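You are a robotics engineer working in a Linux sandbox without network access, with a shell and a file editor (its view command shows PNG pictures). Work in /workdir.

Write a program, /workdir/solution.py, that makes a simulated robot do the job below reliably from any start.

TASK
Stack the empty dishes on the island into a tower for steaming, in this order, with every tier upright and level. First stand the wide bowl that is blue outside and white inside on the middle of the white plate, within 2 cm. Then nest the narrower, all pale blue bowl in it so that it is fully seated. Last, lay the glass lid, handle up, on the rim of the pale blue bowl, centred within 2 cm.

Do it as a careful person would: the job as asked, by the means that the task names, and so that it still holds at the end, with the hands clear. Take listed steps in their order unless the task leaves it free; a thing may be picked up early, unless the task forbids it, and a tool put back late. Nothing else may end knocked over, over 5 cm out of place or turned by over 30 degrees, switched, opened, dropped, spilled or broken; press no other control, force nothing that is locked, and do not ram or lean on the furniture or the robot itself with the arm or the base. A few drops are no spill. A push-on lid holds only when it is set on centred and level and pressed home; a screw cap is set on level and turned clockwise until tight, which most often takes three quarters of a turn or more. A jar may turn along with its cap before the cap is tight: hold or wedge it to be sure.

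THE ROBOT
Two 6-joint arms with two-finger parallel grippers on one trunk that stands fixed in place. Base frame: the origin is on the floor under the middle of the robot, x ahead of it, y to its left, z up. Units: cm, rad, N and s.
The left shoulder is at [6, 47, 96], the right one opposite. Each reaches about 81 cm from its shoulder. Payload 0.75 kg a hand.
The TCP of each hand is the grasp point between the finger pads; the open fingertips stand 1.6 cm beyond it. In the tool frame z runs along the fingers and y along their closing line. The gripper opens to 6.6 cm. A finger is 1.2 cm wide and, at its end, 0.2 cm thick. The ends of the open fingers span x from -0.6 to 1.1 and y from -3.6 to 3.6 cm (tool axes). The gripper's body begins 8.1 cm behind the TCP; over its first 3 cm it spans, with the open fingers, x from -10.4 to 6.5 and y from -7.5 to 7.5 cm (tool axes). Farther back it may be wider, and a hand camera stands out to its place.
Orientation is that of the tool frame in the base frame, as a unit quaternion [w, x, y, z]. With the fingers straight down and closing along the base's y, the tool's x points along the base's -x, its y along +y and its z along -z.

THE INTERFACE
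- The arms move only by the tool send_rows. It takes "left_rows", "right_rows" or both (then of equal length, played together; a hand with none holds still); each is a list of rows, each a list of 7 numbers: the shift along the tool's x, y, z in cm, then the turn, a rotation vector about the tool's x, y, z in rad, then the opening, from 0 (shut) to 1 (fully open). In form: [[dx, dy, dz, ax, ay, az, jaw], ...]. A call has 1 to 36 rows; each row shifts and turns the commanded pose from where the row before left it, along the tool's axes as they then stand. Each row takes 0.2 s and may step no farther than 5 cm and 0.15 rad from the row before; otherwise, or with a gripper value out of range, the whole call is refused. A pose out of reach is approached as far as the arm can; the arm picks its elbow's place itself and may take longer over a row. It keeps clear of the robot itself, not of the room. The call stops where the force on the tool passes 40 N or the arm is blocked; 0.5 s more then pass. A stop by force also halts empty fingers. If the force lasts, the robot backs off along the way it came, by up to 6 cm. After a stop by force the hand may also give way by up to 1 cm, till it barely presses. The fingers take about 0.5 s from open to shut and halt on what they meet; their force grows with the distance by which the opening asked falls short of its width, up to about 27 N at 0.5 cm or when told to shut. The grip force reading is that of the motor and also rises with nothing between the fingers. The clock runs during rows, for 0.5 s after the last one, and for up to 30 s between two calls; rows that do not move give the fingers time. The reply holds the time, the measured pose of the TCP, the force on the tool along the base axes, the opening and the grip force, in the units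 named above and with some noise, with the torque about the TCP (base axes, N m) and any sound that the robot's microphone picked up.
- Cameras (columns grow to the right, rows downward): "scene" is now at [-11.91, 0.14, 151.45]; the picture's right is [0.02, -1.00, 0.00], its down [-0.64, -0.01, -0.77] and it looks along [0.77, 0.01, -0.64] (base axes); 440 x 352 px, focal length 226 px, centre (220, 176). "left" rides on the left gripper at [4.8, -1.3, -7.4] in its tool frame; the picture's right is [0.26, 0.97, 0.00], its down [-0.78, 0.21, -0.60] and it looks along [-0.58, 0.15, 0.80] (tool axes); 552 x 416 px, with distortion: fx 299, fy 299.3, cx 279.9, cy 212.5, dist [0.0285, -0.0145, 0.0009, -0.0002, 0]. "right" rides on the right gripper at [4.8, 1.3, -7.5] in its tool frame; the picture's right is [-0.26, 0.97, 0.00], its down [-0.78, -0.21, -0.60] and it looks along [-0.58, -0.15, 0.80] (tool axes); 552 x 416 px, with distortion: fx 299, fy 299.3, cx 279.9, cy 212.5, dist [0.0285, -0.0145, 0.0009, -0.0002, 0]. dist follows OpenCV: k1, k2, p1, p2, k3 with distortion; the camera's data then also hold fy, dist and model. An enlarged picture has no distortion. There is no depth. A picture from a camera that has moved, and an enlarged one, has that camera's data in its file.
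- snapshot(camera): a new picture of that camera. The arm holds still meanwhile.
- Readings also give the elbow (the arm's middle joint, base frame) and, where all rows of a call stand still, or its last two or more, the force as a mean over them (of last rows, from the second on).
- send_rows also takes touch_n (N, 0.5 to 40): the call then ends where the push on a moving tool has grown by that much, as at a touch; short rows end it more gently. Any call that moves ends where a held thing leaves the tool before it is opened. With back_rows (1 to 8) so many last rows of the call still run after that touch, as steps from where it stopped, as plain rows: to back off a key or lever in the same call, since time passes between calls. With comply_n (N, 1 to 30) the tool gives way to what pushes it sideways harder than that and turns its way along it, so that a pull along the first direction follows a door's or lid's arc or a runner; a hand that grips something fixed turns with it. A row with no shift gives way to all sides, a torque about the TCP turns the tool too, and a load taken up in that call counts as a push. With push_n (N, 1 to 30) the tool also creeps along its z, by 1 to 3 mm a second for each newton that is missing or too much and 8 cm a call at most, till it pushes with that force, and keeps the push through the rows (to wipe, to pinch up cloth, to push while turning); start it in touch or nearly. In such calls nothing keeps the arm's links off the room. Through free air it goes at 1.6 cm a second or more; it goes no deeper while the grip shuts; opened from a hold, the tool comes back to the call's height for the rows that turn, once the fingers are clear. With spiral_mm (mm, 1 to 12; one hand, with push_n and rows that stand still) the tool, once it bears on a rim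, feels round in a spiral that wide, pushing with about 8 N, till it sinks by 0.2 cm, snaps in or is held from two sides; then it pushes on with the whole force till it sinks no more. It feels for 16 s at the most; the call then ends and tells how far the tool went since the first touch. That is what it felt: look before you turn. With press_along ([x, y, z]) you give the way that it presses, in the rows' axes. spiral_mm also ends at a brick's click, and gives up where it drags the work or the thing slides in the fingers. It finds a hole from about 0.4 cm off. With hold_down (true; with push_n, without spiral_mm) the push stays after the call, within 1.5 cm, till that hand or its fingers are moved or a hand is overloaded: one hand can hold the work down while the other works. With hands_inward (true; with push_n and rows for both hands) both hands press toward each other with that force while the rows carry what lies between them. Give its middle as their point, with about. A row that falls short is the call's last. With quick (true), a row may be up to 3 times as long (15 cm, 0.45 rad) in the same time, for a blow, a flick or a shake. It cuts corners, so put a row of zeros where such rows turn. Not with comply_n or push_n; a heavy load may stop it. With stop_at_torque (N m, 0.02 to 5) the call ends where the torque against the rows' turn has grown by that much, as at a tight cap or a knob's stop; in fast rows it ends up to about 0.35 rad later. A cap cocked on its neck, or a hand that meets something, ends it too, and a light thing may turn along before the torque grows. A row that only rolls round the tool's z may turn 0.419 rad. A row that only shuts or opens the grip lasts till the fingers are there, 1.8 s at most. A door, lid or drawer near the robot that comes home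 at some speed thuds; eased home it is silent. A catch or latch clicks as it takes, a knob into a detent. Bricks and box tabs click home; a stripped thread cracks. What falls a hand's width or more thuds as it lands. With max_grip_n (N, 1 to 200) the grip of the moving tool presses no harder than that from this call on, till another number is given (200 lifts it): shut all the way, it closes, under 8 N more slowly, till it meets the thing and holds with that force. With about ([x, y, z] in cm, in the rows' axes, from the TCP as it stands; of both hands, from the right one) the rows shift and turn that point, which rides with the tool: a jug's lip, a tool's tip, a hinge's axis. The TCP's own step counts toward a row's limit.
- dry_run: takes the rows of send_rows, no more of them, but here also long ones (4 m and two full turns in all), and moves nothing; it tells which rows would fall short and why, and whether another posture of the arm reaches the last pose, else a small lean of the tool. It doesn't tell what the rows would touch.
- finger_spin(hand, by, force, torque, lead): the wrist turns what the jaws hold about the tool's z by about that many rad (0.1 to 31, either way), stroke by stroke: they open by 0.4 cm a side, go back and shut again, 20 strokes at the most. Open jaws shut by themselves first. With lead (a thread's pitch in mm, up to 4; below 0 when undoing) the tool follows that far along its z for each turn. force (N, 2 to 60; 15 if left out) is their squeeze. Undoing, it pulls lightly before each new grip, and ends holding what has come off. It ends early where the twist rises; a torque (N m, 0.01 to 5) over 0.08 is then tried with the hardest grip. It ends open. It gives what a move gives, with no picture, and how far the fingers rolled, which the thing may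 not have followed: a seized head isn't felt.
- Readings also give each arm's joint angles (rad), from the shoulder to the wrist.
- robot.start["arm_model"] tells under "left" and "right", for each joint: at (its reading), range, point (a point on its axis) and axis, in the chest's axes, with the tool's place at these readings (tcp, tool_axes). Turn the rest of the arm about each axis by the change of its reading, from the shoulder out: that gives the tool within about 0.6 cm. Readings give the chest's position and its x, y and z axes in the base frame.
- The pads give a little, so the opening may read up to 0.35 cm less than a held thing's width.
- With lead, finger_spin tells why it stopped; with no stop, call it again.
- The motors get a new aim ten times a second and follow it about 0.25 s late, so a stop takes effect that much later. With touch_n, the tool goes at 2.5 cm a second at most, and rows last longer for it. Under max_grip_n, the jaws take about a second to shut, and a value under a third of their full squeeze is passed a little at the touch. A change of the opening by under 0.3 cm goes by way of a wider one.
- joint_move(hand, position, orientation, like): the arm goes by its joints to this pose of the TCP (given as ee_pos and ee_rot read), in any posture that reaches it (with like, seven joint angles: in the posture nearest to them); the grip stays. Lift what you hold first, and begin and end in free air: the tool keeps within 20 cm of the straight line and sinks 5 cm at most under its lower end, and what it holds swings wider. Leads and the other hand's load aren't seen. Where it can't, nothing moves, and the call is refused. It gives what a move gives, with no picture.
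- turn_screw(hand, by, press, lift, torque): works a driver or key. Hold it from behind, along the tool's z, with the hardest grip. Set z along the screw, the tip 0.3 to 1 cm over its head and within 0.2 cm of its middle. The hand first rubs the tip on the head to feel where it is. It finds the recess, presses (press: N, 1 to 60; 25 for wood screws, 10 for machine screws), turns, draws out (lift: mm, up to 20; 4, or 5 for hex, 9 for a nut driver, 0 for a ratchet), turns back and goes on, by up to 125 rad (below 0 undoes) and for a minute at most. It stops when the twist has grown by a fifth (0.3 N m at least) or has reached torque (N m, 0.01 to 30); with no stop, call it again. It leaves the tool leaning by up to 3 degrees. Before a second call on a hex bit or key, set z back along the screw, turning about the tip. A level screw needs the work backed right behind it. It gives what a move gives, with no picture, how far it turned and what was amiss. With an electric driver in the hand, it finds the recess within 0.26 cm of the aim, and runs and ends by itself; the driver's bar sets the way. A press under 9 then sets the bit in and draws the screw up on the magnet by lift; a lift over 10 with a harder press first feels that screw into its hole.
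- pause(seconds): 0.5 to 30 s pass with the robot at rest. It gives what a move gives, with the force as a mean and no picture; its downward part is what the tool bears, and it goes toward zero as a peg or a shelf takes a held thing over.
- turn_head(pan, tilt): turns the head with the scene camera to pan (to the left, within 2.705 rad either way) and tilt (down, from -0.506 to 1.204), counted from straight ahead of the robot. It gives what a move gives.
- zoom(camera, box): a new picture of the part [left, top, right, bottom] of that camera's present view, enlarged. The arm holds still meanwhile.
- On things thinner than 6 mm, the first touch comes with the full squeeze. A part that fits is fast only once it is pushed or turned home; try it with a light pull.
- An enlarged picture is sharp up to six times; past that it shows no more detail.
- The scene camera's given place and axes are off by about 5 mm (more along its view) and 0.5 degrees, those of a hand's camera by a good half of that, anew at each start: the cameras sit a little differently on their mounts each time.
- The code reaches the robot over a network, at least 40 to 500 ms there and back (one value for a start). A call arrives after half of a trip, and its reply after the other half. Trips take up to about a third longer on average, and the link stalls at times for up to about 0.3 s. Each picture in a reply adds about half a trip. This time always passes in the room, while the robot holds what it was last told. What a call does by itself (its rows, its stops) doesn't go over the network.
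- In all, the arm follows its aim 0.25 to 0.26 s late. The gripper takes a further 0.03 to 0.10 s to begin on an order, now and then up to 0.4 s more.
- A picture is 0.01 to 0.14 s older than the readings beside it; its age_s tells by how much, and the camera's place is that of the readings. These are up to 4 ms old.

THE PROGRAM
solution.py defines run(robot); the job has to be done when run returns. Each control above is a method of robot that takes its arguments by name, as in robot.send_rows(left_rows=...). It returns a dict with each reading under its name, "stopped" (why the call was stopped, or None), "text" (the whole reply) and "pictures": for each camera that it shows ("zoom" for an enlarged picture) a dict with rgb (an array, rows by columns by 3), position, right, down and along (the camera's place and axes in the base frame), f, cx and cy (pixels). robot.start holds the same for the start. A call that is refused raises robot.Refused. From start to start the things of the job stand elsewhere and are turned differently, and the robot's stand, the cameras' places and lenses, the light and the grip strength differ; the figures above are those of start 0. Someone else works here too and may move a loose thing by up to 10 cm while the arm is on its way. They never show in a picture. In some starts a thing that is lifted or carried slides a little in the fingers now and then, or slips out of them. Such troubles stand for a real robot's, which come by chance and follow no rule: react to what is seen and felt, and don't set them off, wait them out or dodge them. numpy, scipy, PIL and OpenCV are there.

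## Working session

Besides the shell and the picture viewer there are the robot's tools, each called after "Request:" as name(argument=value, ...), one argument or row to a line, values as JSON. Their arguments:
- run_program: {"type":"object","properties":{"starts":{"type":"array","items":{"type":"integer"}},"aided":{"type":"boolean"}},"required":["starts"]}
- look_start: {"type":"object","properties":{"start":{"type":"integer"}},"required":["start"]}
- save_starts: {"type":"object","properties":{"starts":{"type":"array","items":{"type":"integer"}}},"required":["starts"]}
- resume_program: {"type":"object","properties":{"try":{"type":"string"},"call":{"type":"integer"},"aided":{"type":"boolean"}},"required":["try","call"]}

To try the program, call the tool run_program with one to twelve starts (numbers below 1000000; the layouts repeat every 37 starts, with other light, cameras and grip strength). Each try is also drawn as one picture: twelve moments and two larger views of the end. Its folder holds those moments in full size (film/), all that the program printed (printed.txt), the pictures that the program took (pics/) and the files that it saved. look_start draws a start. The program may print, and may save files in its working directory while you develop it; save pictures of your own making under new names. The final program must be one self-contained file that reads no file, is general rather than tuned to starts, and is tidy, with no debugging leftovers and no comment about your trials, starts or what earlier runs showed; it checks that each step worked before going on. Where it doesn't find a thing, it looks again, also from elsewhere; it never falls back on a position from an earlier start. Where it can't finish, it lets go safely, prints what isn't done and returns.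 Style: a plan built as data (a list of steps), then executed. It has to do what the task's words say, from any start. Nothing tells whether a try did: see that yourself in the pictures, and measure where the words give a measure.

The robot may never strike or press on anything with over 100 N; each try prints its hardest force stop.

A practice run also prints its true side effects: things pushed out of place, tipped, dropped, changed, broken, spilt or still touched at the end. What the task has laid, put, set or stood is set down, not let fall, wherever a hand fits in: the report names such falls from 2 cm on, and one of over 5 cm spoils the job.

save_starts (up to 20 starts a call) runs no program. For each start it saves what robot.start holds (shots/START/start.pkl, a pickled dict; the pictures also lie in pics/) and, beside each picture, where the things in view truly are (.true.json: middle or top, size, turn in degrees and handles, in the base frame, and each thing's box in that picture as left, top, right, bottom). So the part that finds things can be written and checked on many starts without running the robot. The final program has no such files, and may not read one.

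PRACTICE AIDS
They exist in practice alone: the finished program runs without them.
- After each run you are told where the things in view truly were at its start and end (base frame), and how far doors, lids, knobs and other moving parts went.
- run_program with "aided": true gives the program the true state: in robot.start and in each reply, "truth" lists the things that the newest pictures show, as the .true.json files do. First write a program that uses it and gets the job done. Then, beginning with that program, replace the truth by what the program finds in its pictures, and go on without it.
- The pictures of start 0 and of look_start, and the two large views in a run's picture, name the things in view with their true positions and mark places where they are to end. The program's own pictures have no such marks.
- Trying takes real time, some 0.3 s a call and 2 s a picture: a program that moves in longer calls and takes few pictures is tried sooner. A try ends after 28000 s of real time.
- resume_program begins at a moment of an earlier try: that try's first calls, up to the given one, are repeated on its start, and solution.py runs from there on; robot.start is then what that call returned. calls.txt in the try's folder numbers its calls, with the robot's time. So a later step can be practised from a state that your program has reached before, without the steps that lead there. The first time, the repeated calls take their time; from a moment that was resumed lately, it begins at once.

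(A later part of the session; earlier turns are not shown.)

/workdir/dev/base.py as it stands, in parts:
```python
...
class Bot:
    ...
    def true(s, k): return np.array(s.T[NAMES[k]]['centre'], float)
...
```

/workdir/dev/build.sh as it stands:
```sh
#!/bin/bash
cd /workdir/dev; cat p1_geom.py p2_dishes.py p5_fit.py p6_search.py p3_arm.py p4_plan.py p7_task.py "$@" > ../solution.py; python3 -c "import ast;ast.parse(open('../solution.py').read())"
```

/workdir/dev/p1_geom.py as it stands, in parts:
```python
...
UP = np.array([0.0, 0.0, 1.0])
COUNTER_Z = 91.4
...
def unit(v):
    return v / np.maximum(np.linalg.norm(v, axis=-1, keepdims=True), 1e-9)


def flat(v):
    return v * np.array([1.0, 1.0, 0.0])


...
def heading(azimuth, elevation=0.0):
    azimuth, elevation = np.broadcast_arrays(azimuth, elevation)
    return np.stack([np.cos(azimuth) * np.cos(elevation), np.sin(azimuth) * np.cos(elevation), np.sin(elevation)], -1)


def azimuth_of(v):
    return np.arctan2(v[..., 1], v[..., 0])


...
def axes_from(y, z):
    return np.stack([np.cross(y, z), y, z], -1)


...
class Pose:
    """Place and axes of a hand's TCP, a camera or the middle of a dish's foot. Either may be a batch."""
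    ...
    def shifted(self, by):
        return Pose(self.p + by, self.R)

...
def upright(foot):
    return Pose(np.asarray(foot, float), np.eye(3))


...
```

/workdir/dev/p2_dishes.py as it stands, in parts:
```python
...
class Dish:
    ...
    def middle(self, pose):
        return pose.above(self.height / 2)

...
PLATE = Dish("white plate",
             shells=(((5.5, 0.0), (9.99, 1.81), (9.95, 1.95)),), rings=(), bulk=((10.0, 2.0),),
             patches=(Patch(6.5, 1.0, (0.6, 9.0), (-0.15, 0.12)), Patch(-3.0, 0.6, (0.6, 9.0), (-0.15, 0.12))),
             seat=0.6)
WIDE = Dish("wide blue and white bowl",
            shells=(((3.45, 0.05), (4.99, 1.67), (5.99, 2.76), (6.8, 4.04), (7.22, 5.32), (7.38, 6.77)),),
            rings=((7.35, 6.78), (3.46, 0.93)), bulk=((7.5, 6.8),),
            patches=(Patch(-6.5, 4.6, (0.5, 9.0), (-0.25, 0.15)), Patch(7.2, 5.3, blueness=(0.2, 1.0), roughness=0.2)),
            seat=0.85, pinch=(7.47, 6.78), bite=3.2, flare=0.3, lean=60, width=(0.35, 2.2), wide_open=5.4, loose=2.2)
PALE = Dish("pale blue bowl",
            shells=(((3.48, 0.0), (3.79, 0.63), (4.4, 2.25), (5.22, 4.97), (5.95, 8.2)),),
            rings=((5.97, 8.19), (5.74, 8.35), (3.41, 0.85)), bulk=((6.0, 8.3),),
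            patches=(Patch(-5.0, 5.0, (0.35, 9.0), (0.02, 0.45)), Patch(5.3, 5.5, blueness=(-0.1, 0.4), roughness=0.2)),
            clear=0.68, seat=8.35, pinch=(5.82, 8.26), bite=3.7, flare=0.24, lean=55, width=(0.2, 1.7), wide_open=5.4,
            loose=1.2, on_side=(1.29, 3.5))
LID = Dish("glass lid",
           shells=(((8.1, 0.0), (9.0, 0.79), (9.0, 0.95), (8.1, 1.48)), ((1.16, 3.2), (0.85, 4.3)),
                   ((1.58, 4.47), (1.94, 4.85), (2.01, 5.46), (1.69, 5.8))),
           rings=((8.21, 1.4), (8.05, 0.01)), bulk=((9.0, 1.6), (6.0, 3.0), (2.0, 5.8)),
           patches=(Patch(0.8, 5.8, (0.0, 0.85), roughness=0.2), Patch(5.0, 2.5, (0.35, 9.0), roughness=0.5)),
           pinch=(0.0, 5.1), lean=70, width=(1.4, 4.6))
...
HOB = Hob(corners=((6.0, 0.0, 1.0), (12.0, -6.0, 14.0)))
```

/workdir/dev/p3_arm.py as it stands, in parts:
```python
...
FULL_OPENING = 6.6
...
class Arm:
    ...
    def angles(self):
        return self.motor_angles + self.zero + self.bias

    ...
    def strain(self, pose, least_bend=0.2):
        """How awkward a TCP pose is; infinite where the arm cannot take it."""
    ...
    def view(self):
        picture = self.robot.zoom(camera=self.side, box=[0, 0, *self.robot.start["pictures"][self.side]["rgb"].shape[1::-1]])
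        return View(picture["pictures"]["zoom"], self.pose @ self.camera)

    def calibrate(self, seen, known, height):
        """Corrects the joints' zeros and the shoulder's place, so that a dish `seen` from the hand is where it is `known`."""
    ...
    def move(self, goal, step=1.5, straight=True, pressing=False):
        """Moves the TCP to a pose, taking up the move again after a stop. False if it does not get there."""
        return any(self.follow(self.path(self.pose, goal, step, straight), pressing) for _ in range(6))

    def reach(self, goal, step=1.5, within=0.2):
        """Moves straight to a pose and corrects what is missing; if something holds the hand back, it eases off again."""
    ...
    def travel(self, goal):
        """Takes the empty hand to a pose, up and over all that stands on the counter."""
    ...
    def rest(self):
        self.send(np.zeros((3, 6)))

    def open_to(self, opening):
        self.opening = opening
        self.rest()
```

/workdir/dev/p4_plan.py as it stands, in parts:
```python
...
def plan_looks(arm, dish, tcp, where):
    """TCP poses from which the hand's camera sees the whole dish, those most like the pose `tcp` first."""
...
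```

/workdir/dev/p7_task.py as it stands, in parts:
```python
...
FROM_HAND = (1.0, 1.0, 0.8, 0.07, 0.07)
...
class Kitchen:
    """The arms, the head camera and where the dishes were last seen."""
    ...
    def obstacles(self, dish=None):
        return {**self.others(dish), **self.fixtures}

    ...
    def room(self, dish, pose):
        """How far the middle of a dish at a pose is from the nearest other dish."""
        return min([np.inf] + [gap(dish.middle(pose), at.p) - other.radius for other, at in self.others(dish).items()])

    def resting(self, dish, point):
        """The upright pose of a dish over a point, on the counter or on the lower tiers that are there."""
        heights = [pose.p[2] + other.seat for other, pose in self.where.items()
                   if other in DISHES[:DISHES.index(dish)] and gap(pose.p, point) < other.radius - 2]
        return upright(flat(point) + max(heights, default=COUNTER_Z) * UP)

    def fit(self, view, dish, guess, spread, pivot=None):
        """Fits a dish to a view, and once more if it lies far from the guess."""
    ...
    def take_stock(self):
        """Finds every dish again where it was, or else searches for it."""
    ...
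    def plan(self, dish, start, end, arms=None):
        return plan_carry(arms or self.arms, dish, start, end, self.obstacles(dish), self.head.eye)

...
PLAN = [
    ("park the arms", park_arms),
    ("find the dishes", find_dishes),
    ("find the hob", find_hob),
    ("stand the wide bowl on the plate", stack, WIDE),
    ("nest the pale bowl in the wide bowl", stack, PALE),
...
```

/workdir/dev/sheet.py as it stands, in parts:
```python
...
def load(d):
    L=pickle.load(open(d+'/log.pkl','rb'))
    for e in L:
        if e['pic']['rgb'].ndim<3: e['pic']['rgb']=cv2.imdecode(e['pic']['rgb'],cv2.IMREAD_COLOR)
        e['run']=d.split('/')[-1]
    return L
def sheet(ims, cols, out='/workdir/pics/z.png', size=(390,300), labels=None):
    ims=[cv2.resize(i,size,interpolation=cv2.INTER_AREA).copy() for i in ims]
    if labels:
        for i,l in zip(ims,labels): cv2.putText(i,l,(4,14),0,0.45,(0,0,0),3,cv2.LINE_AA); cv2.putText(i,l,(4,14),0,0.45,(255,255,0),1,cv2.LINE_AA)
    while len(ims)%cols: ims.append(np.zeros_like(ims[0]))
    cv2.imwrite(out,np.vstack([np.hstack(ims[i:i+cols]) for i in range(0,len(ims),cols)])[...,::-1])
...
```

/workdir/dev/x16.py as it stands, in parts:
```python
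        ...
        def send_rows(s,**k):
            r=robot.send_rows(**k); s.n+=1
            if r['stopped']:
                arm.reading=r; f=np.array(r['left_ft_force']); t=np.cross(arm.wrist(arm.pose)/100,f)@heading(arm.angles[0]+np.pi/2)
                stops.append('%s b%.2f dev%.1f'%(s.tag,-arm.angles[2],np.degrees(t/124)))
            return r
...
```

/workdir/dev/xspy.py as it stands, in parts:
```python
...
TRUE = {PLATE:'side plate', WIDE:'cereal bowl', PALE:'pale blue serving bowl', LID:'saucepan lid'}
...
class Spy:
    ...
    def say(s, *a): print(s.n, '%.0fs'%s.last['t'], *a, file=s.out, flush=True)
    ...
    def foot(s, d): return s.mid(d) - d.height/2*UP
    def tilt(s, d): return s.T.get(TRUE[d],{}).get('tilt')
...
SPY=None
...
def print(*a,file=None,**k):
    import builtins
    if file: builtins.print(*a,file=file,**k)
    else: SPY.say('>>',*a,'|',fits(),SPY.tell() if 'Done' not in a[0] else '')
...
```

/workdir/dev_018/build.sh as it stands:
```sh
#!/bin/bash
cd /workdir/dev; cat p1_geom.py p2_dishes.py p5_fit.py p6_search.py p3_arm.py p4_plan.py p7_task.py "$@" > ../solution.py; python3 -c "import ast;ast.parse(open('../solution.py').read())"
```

Request:
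run_program(
  starts=[137,174,211,222,206,159,156,163],
  aided=true,
)

```text
start 137: the program ran to its end; ended at 338 s after 259 calls; force stops 0; side effects: none; picture: runs/040_start137/film.png
truly, at the start (base frame, cm): cereal bowl middle [52.5, -18.2, 94.8], turned 65.0 degrees; side plate middle [65.0, 2.9, 92.4], turned -90.0 degrees; pale blue serving bowl middle [58.0, 22.9, 95.6], turned -90.0 degrees; spare bowl top [52.5, -18.2, 92.2], turned 65.0 degrees; saucepan lid middle [74.0, -17.1, 94.3], turned -90.0 degrees; skillet middle [58.3, -57.4, 100.5], turned 100.0 degrees; near burner grate middle [61.8, -57.1, 94.1], turned -90.0 degrees
truly, at the end (base frame, cm): cereal bowl middle [65.1, 2.6, 95.4], turned 158.0 degrees; side plate middle [65.0, 2.9, 92.4], turned -90.0 degrees; pale blue serving bowl middle [65.3, 2.6, 97.0], turned -66.0 degrees; spare bowl top [65.1, 2.6, 92.8], turned 158.0 degrees; saucepan lid middle [65.5, 2.5, 104.1], turned -21.0 degrees; skillet middle [58.3, -57.4, 100.5], turned 100.0 degrees; near burner grate middle [61.8, -57.1, 94.1], turned -90.0 degrees
truly, parts that move: vent key slides from 0 (shut) to 2 (open) mm: -0 at the start, -0 to -0 on the way, -0 at the end; island spoon drawer slides from 0 (shut) to 360 (open) mm: 0 at the start, 0 to 0 on the way, 0 at the end; downdraft vent slides from 0 (shut) to 200 (open) mm: -0 at the start, -0 to -0 on the way, -0 at the end; island utensil drawer slides from 0 (shut) to 360 (open) mm: 0 at the start, 0 to 0 on the way, 0 at the end

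start 174: the program ran to its end; ended at 486 s after 366 calls; force stops 0; side effects: none; picture: runs/040_start174/film.png
truly, at the start (base frame, cm): cereal bowl middle [52.5, -18.2, 94.8], turned 65.0 degrees; side plate middle [65.0, 2.9, 92.4], turned -90.0 degrees; pale blue serving bowl middle [58.0, 22.9, 95.6], turned -90.0 degrees; spare bowl top [52.5, -18.2, 92.2], turned 65.0 degrees; saucepan lid middle [74.0, -17.1, 94.3], turned -90.0 degrees; vent key middle [48.1, -30.2, 92.0], slid to -0.0 (shut 0.0, open 0.2)
truly, at the end (base frame, cm): cereal bowl middle [65.0, 2.7, 95.4], turned 179.0 degrees; side plate middle [65.0, 2.9, 92.4], turned -90.0 degrees; pale blue serving bowl middle [65.2, 2.7, 97.0], turned -68.0 degrees; spare bowl top [65.0, 2.7, 92.8], turned 179.0 degrees; saucepan lid middle [65.1, 2.5, 104.1], turned 2.0 degrees; skillet middle [58.3, -57.4, 100.5], turned 100.0 degrees; near burner grate middle [61.8, -57.1, 94.1], turned -90.0 degrees
truly, parts that move: vent key slides from 0 (shut) to 2 (open) mm: -0 at the start, -0 to -0 on the way, -0 at the end; island spoon drawer slides from 0 (shut) to 360 (open) mm: 0 at the start, 0 to 0 on the way, 0 at the end; downdraft vent slides from 0 (shut) to 200 (open) mm: -0 at the start, -0 to -0 on the way, -0 at the end; island utensil drawer slides from 0 (shut) to 360 (open) mm: 0 at the start, 0 to 0 on the way, 0 at the end

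start 211: the program ran to its end; ended at 422 s after 312 calls; force stops 0; side effects: none; picture: runs/040_start211/film.png
truly, at the start (base frame, cm): cereal bowl middle [52.5, -18.2, 94.8], turned 65.0 degrees; side plate middle [65.0, 2.9, 92.4], turned -90.0 degrees; pale blue serving bowl middle [58.0, 22.9, 95.6], turned -90.0 degrees; spare bowl top [52.5, -18.2, 92.2], turned 65.0 degrees; saucepan lid middle [74.0, -17.1, 94.3], turned -90.0 degrees; vent key middle [48.1, -30.2, 92.0], slid to -0.0 (shut 0.0, open 0.2)
truly, at the end (base frame, cm): cereal bowl middle [64.5, 3.0, 95.4], turned 148.0 degrees; side plate middle [65.0, 2.9, 92.4], turned -90.0 degrees; pale blue serving bowl middle [64.7, 3.0, 97.0], turned -78.0 degrees; spare bowl top [64.5, 3.0, 92.8], turned 148.0 degrees; saucepan lid middle [64.4, 2.8, 104.1], turned -1.0 degrees; skillet middle [58.3, -57.4, 100.5], turned 100.0 degrees; near burner grate middle [61.8, -57.1, 94.1], turned -90.0 degrees
truly, parts that move: vent key slides from 0 (shut) to 2 (open) mm: -0 at the start, -0 to -0 on the way, -0 at the end; island spoon drawer slides from 0 (shut) to 360 (open) mm: 0 at the start, 0 to 0 on the way, 0 at the end; downdraft vent slides from 0 (shut) to 200 (open) mm: -0 at the start, -0 to -0 on the way, -0 at the end; island utensil drawer slides from 0 (shut) to 360 (open) mm: 0 at the start, 0 to 0 on the way, 0 at the end

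start 222: the program ran to its end; ended at 273 s after 237 calls; force stops 1, the hardest at 40 N; side effects: none; picture: runs/040_start222/film.png
truly, at the start (base frame, cm): cereal bowl middle [49.1, -24.3, 94.8], turned -117.0 degrees; side plate middle [65.5, 5.0, 92.4], turned -83.0 degrees; pale blue serving bowl middle [58.0, 23.3, 95.6], turned -90.0 degrees; spare bowl top [49.1, -24.3, 92.2], turned -117.0 degrees; saucepan lid middle [73.1, -17.1, 94.3], turned -179.0 degrees
truly, at the end (base frame, cm): cereal bowl middle [66.5, 4.9, 95.4], turned -80.0 degrees; side plate middle [65.5, 5.0, 92.4], turned -83.0 degrees; pale blue serving bowl middle [66.7, 4.9, 97.0], turned -76.0 degrees; spare bowl top [66.5, 4.9, 92.8], turned -80.0 degrees; saucepan lid middle [66.8, 4.8, 104.1], turned -42.0 degrees; vent key middle [48.1, -40.2, 92.0], slid to -0.0 (shut 0.0, open 0.2); skillet middle [58.3, -67.4, 100.5], turned 100.0 degrees; near burner grate middle [61.8, -67.1, 94.1], turned -90.0 degrees
truly, parts that move: vent key slides from 0 (shut) to 2 (open) mm: -0 at the start, -0 to -0 on the way, -0 at the end; island spoon drawer slides from 0 (shut) to 360 (open) mm: 0 at the start, 0 to 0 on the way, 0 at the end; downdraft vent slides from 0 (shut) to 200 (open) mm: -0 at the start, -0 to -0 on the way, -0 at the end; island utensil drawer slides from 0 (shut) to 360 (open) mm: 0 at the start, 0 to 0 on the way, 0 at the end

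start 206: the program ran to its end; ended at 373 s after 269 calls; force stops 0; side effects: none; picture: runs/040_start206/film.png
truly, at the start (base frame, cm): cereal bowl middle [48.1, -15.9, 94.8], turned 165.0 degrees; side plate middle [65.8, 8.8, 92.4], turned 86.0 degrees; pale blue serving bowl middle [53.0, 27.2, 95.6], turned -90.0 degrees; spare bowl top [48.1, -15.9, 92.2], turned 165.0 degrees; saucepan lid middle [69.0, -16.7, 94.3], turned 83.0 degrees
truly, at the end (base frame, cm): cereal bowl middle [66.5, 8.3, 95.4], turned -159.0 degrees; side plate middle [65.8, 8.8, 92.4], turned 86.0 degrees; pale blue serving bowl middle [66.7, 8.3, 97.0], turned -67.0 degrees; spare bowl top [66.5, 8.3, 92.8], turned -159.0 degrees; saucepan lid middle [66.3, 8.4, 104.1], turned -123.0 degrees; skillet middle [53.3, -62.4, 100.5], turned 100.0 degrees; near burner grate middle [56.8, -62.1, 94.1], turned -90.0 degrees
truly, parts that move: vent key slides from 0 (shut) to 2 (open) mm: -0 at the start, -0 to -0 on the way, -0 at the end; island spoon drawer slides from 0 (shut) to 360 (open) mm: 0 at the start, 0 to 0 on the way, 0 at the end; downdraft vent slides from 0 (shut) to 200 (open) mm: -0 at the start, -0 to -0 on the way, -0 at the end; island utensil drawer slides from 0 (shut) to 360 (open) mm: 0 at the start, 0 to 0 on the way, 0 at the end

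start 159: the program ran to its end; ended at 375 s after 281 calls; force stops 0; side effects: none; picture: runs/040_start159/film.png
truly, at the start (base frame, cm): cereal bowl middle [40.3, -17.8, 94.8], turned 33.0 degrees; side plate middle [55.0, 8.5, 92.4], turned -90.0 degrees; pale blue serving bowl middle [48.0, 28.5, 95.6], turned -90.0 degrees; spare bowl top [40.3, -17.8, 92.2], turned 33.0 degrees; saucepan lid middle [64.0, -11.5, 94.3], turned -90.0 degrees; vent key middle [38.1, -30.2, 92.0], slid to -0.0 (shut 0.0, open 0.2)
truly, at the end (base frame, cm): cereal bowl middle [54.8, 7.8, 95.4], turned 10.0 degrees; side plate middle [55.0, 8.5, 92.4], turned -90.0 degrees; pale blue serving bowl middle [55.0, 7.7, 97.0], turned -81.0 degrees; spare bowl top [54.8, 7.8, 92.8], turned 10.0 degrees; saucepan lid middle [54.6, 7.5, 104.1], turned -39.0 degrees; skillet middle [48.3, -57.4, 100.5], turned 100.0 degrees; near burner grate middle [51.8, -57.1, 94.1], turned -90.0 degrees
truly, parts that move: vent key slides from 0 (shut) to 2 (open) mm: -0 at the start, -0 to -0 on the way, -0 at the end; island spoon drawer slides from 0 (shut) to 360 (open) mm: 0 at the start, 0 to 0 on the way, 0 at the end; downdraft vent slides from 0 (shut) to 200 (open) mm: -0 at the start, -0 to -0 on the way, -0 at the end; island utensil drawer slides from 0 (shut) to 360 (open) mm: 0 at the start, 0 to 0 on the way, 0 at the end

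start 156: the program ran to its end; ended at 213 s after 191 calls; force stops 0; side effects: none; picture: runs/040_start156/film.png
truly, at the start (base frame, cm): cereal bowl middle [35.4, -13.0, 94.8], turned 141.0 degrees; side plate middle [59.9, 15.2, 92.4], turned 49.0 degrees; pale blue serving bowl middle [43.0, 37.9, 95.6], turned -90.0 degrees; spare bowl top [35.4, -13.0, 92.2], turned 141.0 degrees; saucepan lid middle [60.0, -11.2, 94.3], turned -2.0 degrees; skillet middle [43.3, -52.4, 100.5], turned 100.0 degrees; near burner grate middle [46.8, -52.1, 94.1], turned -90.0 degrees; vent key middle [33.1, -25.2, 92.0], slid to -0.0 (shut 0.0, open 0.2)
truly, at the end (base frame, cm): cereal bowl middle [60.8, 14.5, 95.4], turned 148.0 degrees; side plate middle [59.9, 15.2, 92.4], turned 49.0 degrees; pale blue serving bowl middle [60.9, 14.4, 97.0], turned -72.0 degrees; spare bowl top [60.8, 14.5, 92.8], turned 148.0 degrees; saucepan lid middle [61.1, 14.4, 104.1], turned 28.0 degrees; skillet middle [43.3, -52.4, 100.5], turned 100.0 degrees; near burner grate middle [46.8, -52.1, 94.1], turned -90.0 degrees; island utensil drawer middle [45.4, 52.0, 75.5], slid to 0.0 (shut 0.0, open 36.0)
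truly, parts that move: vent key slides from 0 (shut) to 2 (open) mm: -0 at the start, -0 to -0 on the way, -0 at the end; island utensil drawer slides from 0 (shut) to 360 (open) mm: 0 at the start, 0 to 0 on the way, 0 at the end; island spoon drawer slides from 0 (shut) to 360 (open) mm: 0 at the start, 0 to 0 on the way, 0 at the end; downdraft vent slides from 0 (shut) to 200 (open) mm: -0 at the start, -0 to -0 on the way, -0 at the end

start 163: the program ran to its end; ended at 265 s after 244 calls; force stops 0; side effects: none; picture: runs/040_start163/film.png
truly, at the start (base frame, cm): cereal bowl middle [38.5, -20.8, 94.8], turned -79.0 degrees; side plate middle [55.6, 11.8, 92.4], turned 177.0 degrees; pale blue serving bowl middle [48.3, 30.0, 95.6], turned -90.0 degrees; spare bowl top [38.5, -20.8, 92.2], turned -79.0 degrees; saucepan lid middle [65.5, -19.9, 94.3], turned -170.0 degrees; vent key middle [33.1, -40.2, 92.0], slid to -0.0 (shut 0.0, open 0.2)
truly, at the end (base frame, cm): cereal bowl middle [56.6, 11.7, 95.4], turned -48.0 degrees; side plate middle [55.6, 11.8, 92.4], turned 177.0 degrees; pale blue serving bowl middle [56.6, 11.8, 97.0], turned -80.0 degrees; spare bowl top [56.6, 11.7, 92.8], turned -48.0 degrees; saucepan lid middle [56.6, 11.7, 104.1], turned -153.0 degrees; skillet middle [43.3, -67.4, 100.5], turned 100.0 degrees; near burner grate middle [46.8, -67.1, 94.1], turned -90.0 degrees
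truly, parts that move: vent key slides from 0 (shut) to 2 (open) mm: -0 at the start, -0 to -0 on the way, -0 at the end; island spoon drawer slides from 0 (shut) to 360 (open) mm: 0 at the start, 0 to 0 on the way, 0 at the end; downdraft vent slides from 0 (shut) to 200 (open) mm: -0 at the start, -0 to -0 on the way, -0 at the end; island utensil drawer slides from 0 (shut) to 360 (open) mm: 0 at the start, 0 to 0 on the way, 0 at the end
```

```bash
cd /workdir/dev; python3 q.py '040*'; grep REACH ../runs/040_*/log.txt | cut -c12-130 | head -40; grep -h "take     pale" ../runs/040_*/log.txt | cut -c1-70
```

```text
== 040_start137 259 calls off [0.3, 0.2, 0.2] z [92.0, 92.85, 101.2] t0,0,0,0 grips 6 slides 0 
    31 moved:wide
    128 pale l lean-55 b1.42>0.54/L40>52 set [0.3, 0.0, 0.3] t6
== 040_start156 191 calls off [1.1, 0.1, 0.2] z [92.0, 92.85, 101.2] t0,0,0,0 grips 4 slides 0 
== 040_start159 281 calls off [0.7, 0.2, 0.4] z [92.0, 92.85, 101.2] t0,0,0,0 grips 6 slides 0 
    130 glass lid: it has slid in the fingers | L0.66/178 L0.71/176 L0.70/175 L0.68/176 side[55. 8.5 91.4]t0 cere[54.8 7.8 92. ]t0 pale[54.9 7.8 92.85]t0 sauc[ 63.7 -11.5 94.7]t0
    218 glass lid: it has slid in the fingers | L0.74/230 L0.79/230 L0.83/235 side[55. 8.5 91.4]t0 cere[54.8 7.8 92. ]t0 pale[54.9 7.8 92.85]t0 sauc[ 38.3 -13. 95.1]t0
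== 040_start163 244 calls off [1.0, 0.1, 0.1] z [92.0, 92.85, 101.2] t0,0,0,0 grips 6 slides 0 
    31 moved:wide
== 040_start174 366 calls off [0.2, 0.2, 0.2] z [92.0, 92.85, 101.2] t0,0,0,0 grips 8 slides 3 {'bring_sauc': 1, 'lift_sauc': 1, 'try_hold_sauc': 1}
    181 glass lid: it slipped out of the fingers | side[65. 2.9 91.4]t0 cere[65. 2.7 92. ]t0 pale[65.1 2.7 92.85]t0 sauc[ 65.4 -16.6 91.4]t0
    220 OUT lift_sauc [-1. 0.2 -0. ] h -0.0 t 0 w 0.0 since 4.5s
    220 glass lid: it slipped out of the fingers | side[65. 2.9 91.4]t0 cere[65. 2.7 92. ]t0 pale[65.1 2.7 92.85]t0 sauc[ 62.8 -17.7 91.4]t0
    252 glass lid: it has slid in the fingers | L0.80/269 L0.78/298 side[65. 2.9 91.4]t0 cere[65. 2.7 92. ]t0 pale[65.1 2.7 92.85]t0 sauc[ 62.4 -17.8 91.4]t0
== 040_start206 269 calls off [0.9, 0.2, 0.4] z [92.0, 92.85, 101.2] t0,0,0,0 grips 6 slides 0 {'let_go_sauc': 1}
    212 glass lid: it slipped out of the fingers | side[65.8 8.8 91.4]t0 cere[66.5 8.3 92. ]t0 pale[66.7 8.3 92.85]t0 sauc[42.9 -7.8 91.4]t0
== 040_start211 312 calls off [0.5, 0.2, 0.4] z [92.0, 92.85, 101.2] t0,0,0,0 grips 7 slides 1 {'bring_cere': 1}
    31 moved:wide
    107 OUT bring_cere [ 1.4 -7.1 4.2] h -0.0 t 0 w 0.0 since 5.4s
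    109 wide blue and white bowl: it slipped out of the fingers | side[65. 2.9 91.4]t0 cere[50.6 -3. 91.4]t0 pale[58. 22.9 91.45]t0 sauc[ 74. -17.1 91.4]t0
    189 pale l lean-55 b1.44>0.63/L39>51 set [0.2, 0.0, 0.3] t7
== 040_start222 237 calls off [1.0, 0.2, 0.1] z [92.0, 92.85, 101.2] t0,0,0,0 grips 5 slides 3 {'set_down_pale': 1}
    108 pale l lean-55 b1.47>0.61/L39>51 set [0.4, 0.1, 0.3] t8
_start174/log.txt:305 404s   REACH set_down_sauc [0.23, 0.3, 0.2, 0.55] F [-16.5, -12.0, -6.2]
143 178s   take     pale w 0.59 moved [0.4 0.4 0.1] t2 | P0.85/255 P0.
79 83s   take     pale w 0.46 moved [ 0.7 -0.2  0.2] t4 | P0.83/258 P0
82 106s   take     pale w 0.48 moved [0.7 0.2 0.2] t5 | P0.92/286 P0.8
137 145s   take     pale w 0.52 moved [ 0.4 -0.3  0. ] t2 | P0.81/260 
120 156s   take     pale w 0.65 moved [0.2 0.2 0. ] t2 | P0.94/278 P0.
127 166s   take     pale w 1.25 moved [-0.2  0.4  0.2] t4 | P0.91/284 
199 263s   take     pale w 0.89 moved [-0.3  0.2  0.4] t9 | P0.81/267 
118 129s   take     pale w 0.88 moved [-0.4  0.   0.3] t7 | P0.92/279 
```

```bash
cd /workdir/dev; cp -r /workdir/dev /workdir/dev_040; cat > xdrag.py <<'EOF'

def drag_test(kitchen):
    for elev, force, opening in ((0.72,10,4.5),(0.72,200,4.5),(0.85,10,4.5),(0.66,6,4.5)):
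        pose=kitchen.where[LID]; arm=kitchen.arms[1]
        inward=unit(flat(arm.shoulder-pose.p)); az=azimuth_of(-inward)
        z=heading(az,-elev); y=heading(az,np.pi/2-elev)
        R=axes_from(y,z)
        if not np.isfinite(arm.strain(Pose(pose.p+10*inward+3*UP,R))): R=axes_from(-y,z)
        def tcp(radius,height,opening=opening): return Pose(pose.p+radius*inward+height*UP-1.6*z+opening/2*y,R)
        SPY.tag='drag'
        look=plan_looks(arm,LID,tcp(9,0),kitchen.obstacles())[0]; arm.travel(look)
        seen=kitchen.fit(arm.view(),LID,pose,FROM_HAND,arm.pose.p); SPY.say('>>','seen',seen.support,'|')
        if seen.support>0.55: arm.calibrate(seen.pose,pose,1.0)
        arm.opening=opening
        def tell(w):
            kitchen.head.look(LID.middle(pose),14); SPY.say('>>',w,'off',(arm.pose.p-tcp(8.2,0).p)@inward,(arm.pose.p-tcp(8.2,0).p)[2],'w',arm.width,'F',arm.reading['right_ft_force'],'lid',SPY.foot(LID),SPY.tilt(LID),'bend %.2f'%arm.angles[2],'|')
        arm.travel(tcp(10.5,4)); arm.reach(tcp(10.5,1.0),0.6); tell('above')
        arm.move(tcp(10.5,-0.3),0.4,pressing=True); tell('down')
        arm.move(tcp(7.8,-0.3),0.4,pressing=True); tell('in')
        arm.robot.send_rows(right_rows=[[0,0,0,0,0,0,opening/6.6]],max_grip_n=force)
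        arm.opening=2.6; arm.move(tcp(7.8,-0.1,2.6),0.3); tell('near')
        arm.open_to(0.0); arm.rest(); tell('shut')
        start=arm.pose
        for k in (1,2):
            arm.move(start.shifted(2.0*k*inward+0.3*UP),0.5); tell('dragged')
        arm.opening=4.0; arm.move(arm.pose.shifted(3*inward+2*UP),0.5); tell('out')
        arm.move(arm.pose.shifted(5*UP),1.0)
        arm.opening=FULL_OPENING; arm.travel(arm.home)
        kitchen.take_stock()
PLAN[3:]=[('drag',drag_test)]
EOF
./build.sh xspy.py xdrag.py
```

```text
(no output)
```

Request:
run_program(
  starts=[10],
  aided=true,
)

```text
start 10: the program ran to its end; ended at 258 s after 162 calls; force stops 0; side effects: none; picture: runs/041_start10/film.png
truly, at the start (base frame, cm): cereal bowl middle [34.1, -15.2, 94.8], turned 174.0 degrees; side plate middle [53.2, 5.0, 92.4], turned -90.0 degrees; pale blue serving bowl middle [46.2, 25.0, 95.6], turned -90.0 degrees; spare bowl top [34.1, -15.2, 92.2], turned 174.0 degrees; saucepan lid middle [65.9, -22.8, 94.3], turned 110.0 degrees; vent key middle [33.1, -45.2, 92.0], slid to -0.0 (shut 0.0, open 0.2)
truly, at the end (base frame, cm): cereal bowl middle [34.1, -15.2, 94.8], turned 174.0 degrees; side plate middle [53.2, 5.0, 92.4], turned -90.0 degrees; pale blue serving bowl middle [46.2, 25.0, 95.6], turned -90.0 degrees; spare bowl top [34.1, -15.2, 92.2], turned 174.0 degrees; saucepan lid middle [65.2, -23.4, 94.3], turned 109.0 degrees
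truly, parts that move: vent key slides from 0 (shut) to 2 (open) mm: -0 at the start, -0 to -0 on the way, -0 at the end; island spoon drawer slides from 0 (shut) to 360 (open) mm: 0 at the start, 0 to 0 on the way, 0 at the end; downdraft vent slides from 0 (shut) to 200 (open) mm: -0 at the start, -0 to -0 on the way, -0 at the end
```

```bash
cd /workdir; grep -v "STOCK\|Done" runs/041_*/log.txt | sed -E 's/([0-9]\.[0-9]{2})[0-9]+/\1/g' | cut -c1-130; cd dev; python3 - <<'EOF'
from vlib import *
L=[e for e in load(glob.glob('../runs/041_*')[0]) if e['tag']=='drag']
sheet([e['pic']['rgb'] for e in L[:8]],4,size=(400,320),labels=[str(e['n']) for e in L[:8]])
EOF
```

```text
23 17s >> seen 0.77 |
28 25s >> above off 2.20 0.86 w 4.5 F [2.1, -0.1, 6.3] lid [ 65.9 -22.8  91.4] 0 bend -1.65 |
30 26s >> down off 2.21 0.06 w 4.5 F [-2.3, -2.7, 8.0] lid [ 65.9 -22.8  91.4] 0 bend -1.67 |
32 28s >> in off -0.43 0.17 w 4.49 F [-17.0, -7.0, 3.1] lid [ 66.5 -22.6  91.4] 0 bend -1.54 |
35 31s >> near off 0.02 -0.63 w 2.5 F [12.7, 3.1, 4.7] lid [ 66.8 -22.5  91.4] 0 bend -1.58 |
38 38s >> shut off 0.20 -0.88 w 1.72 F [1.1, 1.0, -1.9] lid [ 66.8 -22.4  91.4] 0 bend -1.58 |
40 40s >> dragged off 2.26 -0.79 w 0.0 F [16.5, 7.5, -4.5] lid [ 66.7 -22.4  91.4] 0 bend -1.67 |
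42 42s >> dragged off 4.21 -0.49 w 0.0 F [15.5, 5.1, -3.7] lid [ 66.7 -22.4  91.4] 0 bend -1.75 |
44 44s >> out off 7.10 1.44 w 4.01 F [13.6, 6.8, -4.7] lid [ 66.7 -22.4  91.4] 0 bend -1.84 |
55 57s >> seen 0.74 |
61 66s >> above off 2.31 0.93 w 4.51 F [-11.1, -4.5, 0.6] lid [ 66.7 -22.4  91.4] 0 bend -1.61 |
63 68s >> down off 2.28 0.10 w 4.49 F [-0.8, 0.6, 8.9] lid [ 66.7 -22.4  91.4] 0 bend -1.63 |
65 70s >> in off -0.37 0.13 w 4.51 F [-15.1, -6.5, 1.3] lid [ 67.2 -22.2  91.4] 0 bend -1.52 |
68 72s >> near off -0.11 -0.65 w 2.47 F [10.4, 3.5, 4.9] lid [ 67.9 -22.   91.4] 0 bend -1.54 |
71 80s >> shut off 0.11 -0.95 w 1.27 F [2.6, -0.1, 3.8] lid [ 68.  -21.9  91.4] 0 bend -1.55 |
73 81s >> dragged off 2.19 -0.65 w 1.13 F [16.4, 7.6, -3.3] lid [ 66.1 -22.6  91.6] 1 bend -1.64 |
75 83s >> dragged off 3.97 -0.49 w 1.14 F [16.6, 7.7, -3.8] lid [ 64.5 -23.3  91.6] 1 bend -1.71 |
77 85s >> out off 7.22 1.28 w 3.98 F [12.8, 7.2, -4.7] lid [ 64.4 -23.4  91.4] 0 bend -1.81 |
88 99s >> seen 0.77 |
93 106s >> above off 2.32 1.03 w 4.48 F [1.8, -0.8, 6.6] lid [ 64.4 -23.4  91.4] 0 bend -1.61 |
95 108s >> down off 2.36 0.11 w 4.48 F [-0.3, -1.8, 16.0] lid [ 64.4 -23.4  91.4] 0 bend -1.63 |
97 110s >> in off -0.31 0.08 w 4.49 F [-19.2, -7.8, 5.1] lid [ 65.  -23.2  91.4] 0 bend -1.50 |
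100 112s >> near off 0.26 -0.40 w 2.76 F [17.0, 6.5, -0.1] lid [ 65.2 -23.1  91.4] 0 bend -1.55 |
103 120s >> shut off 0.57 -0.62 w 1.55 F [10.0, 4.9, 1.0] lid [ 65.4 -23.   91.4] 0 bend -1.56 |
105 122s >> dragged off 2.56 -0.93 w 0.0 F [16.3, 7.1, -2.4] lid [ 65.2 -23.1  91.4] 0 bend -1.64 |
107 123s >> dragged off 4.53 -0.19 w 0.0 F [14.7, 7.0, -1.0] lid [ 65.2 -23.1  91.4] 0 bend -1.72 |
109 126s >> out off 7.56 1.92 w 4.0 F [14.1, 6.2, -3.8] lid [ 65.2 -23.1  91.4] 0 bend -1.81 |
120 140s >> seen 0.77 |
126 150s >> above off 2.33 0.84 w 4.51 F [3.3, 1.4, 6.0] lid [ 65.2 -23.1  91.4] 0 bend -1.75 |
128 152s >> down off 2.21 0.15 w 4.47 F [-2.0, -0.2, 10.9] lid [ 65.2 -23.1  91.4] 0 bend -1.77 |
130 155s >> in off -0.37 0.18 w 4.49 F [-16.5, -6.6, 4.0] lid [ 65.5 -23.   91.4] 0 bend -1.65 |
133 157s >> near off -0.03 -0.59 w 2.56 F [3.4, -0.3, 7.9] lid [ 65.8 -22.9  91.4] 0 bend -1.68 |
136 164s >> shut off 0.14 -0.95 w 1.61 F [-1.0, -0.1, 4.2] lid [ 65.9 -22.9  91.4] 0 bend -1.69 |
138 168s >> dragged off 2.29 -0.90 w 0.93 F [16.4, 5.3, -6.2] lid [ 64.4 -23.5  91.4] 0 bend -1.77 |
144 201s >> dragged off 3.85 -0.28 w 0.0 F [10.0, 3.1, -3.4] lid [ 65.2 -23.4  91.4] 0 bend -1.84 |
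150 236s >> out off 6.61 1.17 w 3.96 F [14.9, 6.6, -4.6] lid [ 65.2 -23.4  91.4] 0 bend -1.93 |
152 246s TEXT ['right hand out of reach, approached as far as the arm can: row 4 (row 4: joint 6 at its end (1 is at the shoulder)
153 247s TEXT ['right hand out of reach, approached as far as the arm can: row 2 (row 2: joint 6 at its end (1 is at the shoulder)
154 250s TEXT ['right hand out of reach, approached as far as the arm can: row 15 (row 15: joint 6 at its end (1 is at the shoulde
155 251s TEXT ['right hand out of reach, approached as far as the arm can: row 2 (row 2: joint 6 at its end (1 is at the shoulder)
156 252s TEXT ['right hand out of reach, approached as far as the arm can: row 2 (row 2: joint 6 at its end (1 is at the shoulder)
157 253s TEXT ['right hand out of reach, approached as far as the arm can: row 2 (row 2: joint 6 at its end (1 is at the shoulder)
158 257s TEXT ['right hand out of reach, approached as far as the arm can: row 14 (row 14: joint 6 at its end (1 is at the shoulde
158 257s   REACH drag [15.01, 13.92, 12.86, 52.75] F [-1.9, 1.1, 10.0]
162 257s END side[53.2  5.  91.4]t0 cere[ 34.1 -15.2  91.4]t0 pale[46.2  25.   91.45]t0 sauc[ 65.2 -23.4  91.4]t0
```

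View /workdir/pics/z.png

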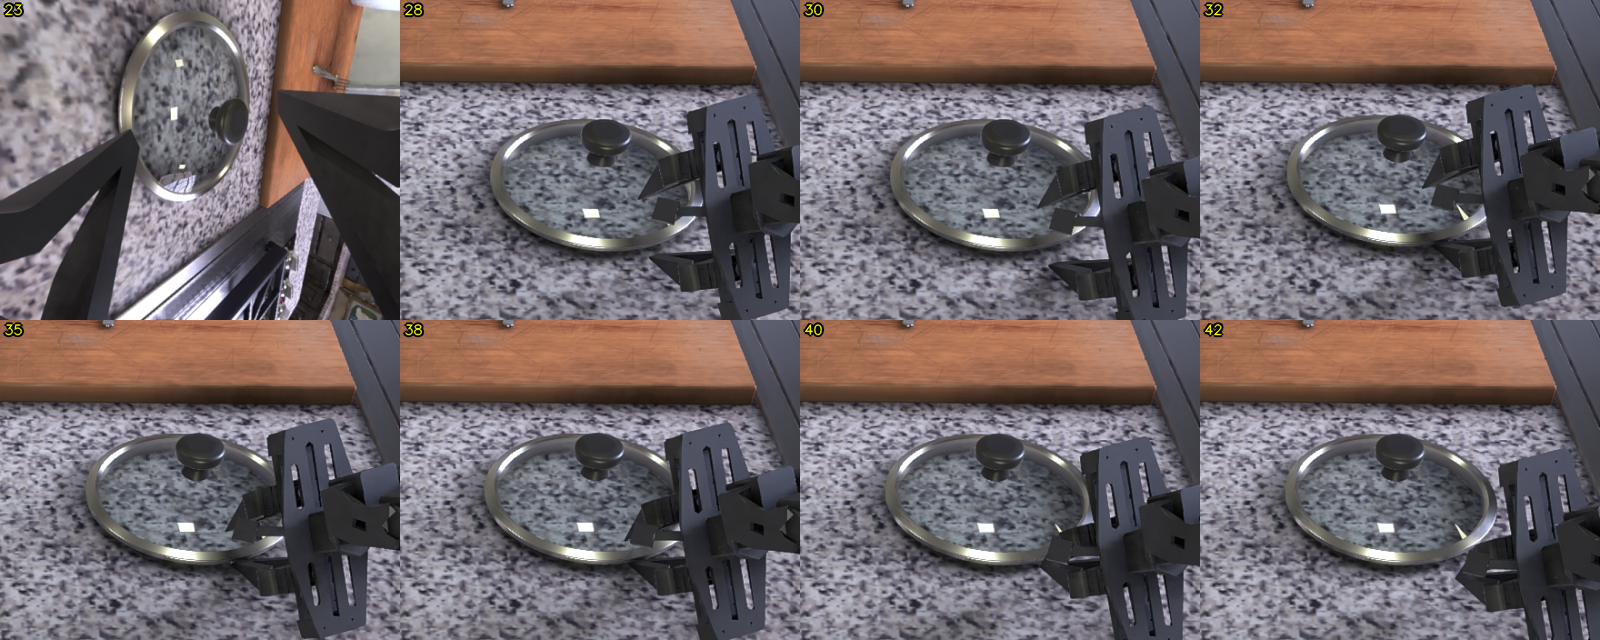

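```bash
cd /workdir/dev; ./build.sh xspy.py; cat > t_hole.py <<'EOF'
from vlib import *
s=int(sys.argv[1]); d={'l':LID,'w':WIDE}[sys.argv[2]]
T={}
for c in ['scene','left','right']:
    for t in json.load(open(f'../shots/{s}/pics/000_{c}.true.json'))['things']: T[t['name']]=t
rb=types.SimpleNamespace(Refused=KeyError,start=pickle.load(open(f'../shots/{s}/start.pkl','rb')))
key={0:(48.1,-40.2),26:(48.1,-30.2),1:(43.1,-25.2)}[s]
k=Kitchen(rb); k.where={d:upright([*T[n]['centre'][:2],COUNTER_Z]) for d,n in TRUE.items()}
k.fixtures[HOB]=upright([key[0]-10,key[1]+3.3,COUNTER_Z])
if d is LID:
    for x in (WIDE,PALE): k.where[x]=k.resting(x,k.where[PLATE].p)
end=k.resting(d,k.where[PLATE].p); start=k.where[d]
ys=np.arange(32,-25,-4.0); print('   ',' '.join('%9.0f'%y for y in ys))
for x in (46,49,52,56):
    row=[]
    for y in ys:
        p=upright([x,y,COUNTER_Z])
        if k.room(d,p)<d.radius: row.append('        .'); continue
        a=k.plan(d,start,p); b=k.plan(d,p,end)
        row.append('%4s/%-4s'%tuple('%s%.0f'%(c.arm.side[0],c.cost) if c else '-' for c in (a,b)))
    print('%3d'%x,' '.join(row))
EOF
python3 t_hole.py 0 l; python3 t_hole.py 26 l;  python3 t_hole.py 26 w
```

```text
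           32        28        24        20        16        12         8         4         0        -4        -8       -12       -16       -20       -24
 46    -/l5      -/l5      -/l5      -/l5     r9/l5     r6/l5     r5/l5     r5/l5     r5/l5     r5/l5     r5/l5     r5/l6     r5/l8     r5/-      r5/-   
 49    -/l5      -/l5      -/l5      -/l5    r11/l5           .         .         .         .         .   r5/l5     r5/l6     r5/l10    r5/-      r5/-   
 52    -/l5      -/l5      -/l5      -/l5           .         .         .         .         .         .         .   r5/l8     r5/-      r5/-      r5/-   
 56    -/l5      -/l5      -/l5           .         .         .         .         .         .         .         .   r5/l12    r5/-      r5/-      r5/-   
           32        28        24        20        16        12         8         4         0        -4        -8       -12       -16       -20       -24
 46    -/l6      -/l6      -/l6      -/l6    r10/l6     r7/l6     r6/l6     r6/l6     r6/l6     r6/l6     r6/l6     r6/l7     r6/l9     r7/-      r7/-   
 49    -/l6      -/l6      -/l6      -/l6    r12/l6           .         .         .         .         .   r6/l6     r6/l7     r6/l11    r6/-      r6/-   
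 52    -/l6      -/l6      -/l6      -/l6           .         .         .         .         .         .         .   r6/l9     r6/-      r6/-      r7/-   
 56    -/l6      -/l6      -/l6      -/l6           .         .         .         .         .         .         .         .   r6/-      r6/-      r6/-   
           32        28        24        20        16        12         8         4         0        -4        -8       -12       -16       -20       -24
 46    -/l5           .         .         .   r5/l5     r3/l5     r2/l5     r1/l5     r1/l5     r1/l5     r1/l5     r1/l5     r1/l6     r1/r9     r1/r9  
 49         .         .         .         .         .   r4/l5           .         .         .         .   r1/l5     r1/l6     r1/l9     r1/r9     r1/r9  
 52         .         .         .         .         .         .         .         .         .         .         .   r1/l7     r1/r9     r1/r9     r1/r9  
 56         .         .         .         .         .         .         .         .         .         .         .         .   r1/r9     r1/r9     r2/r9  
```

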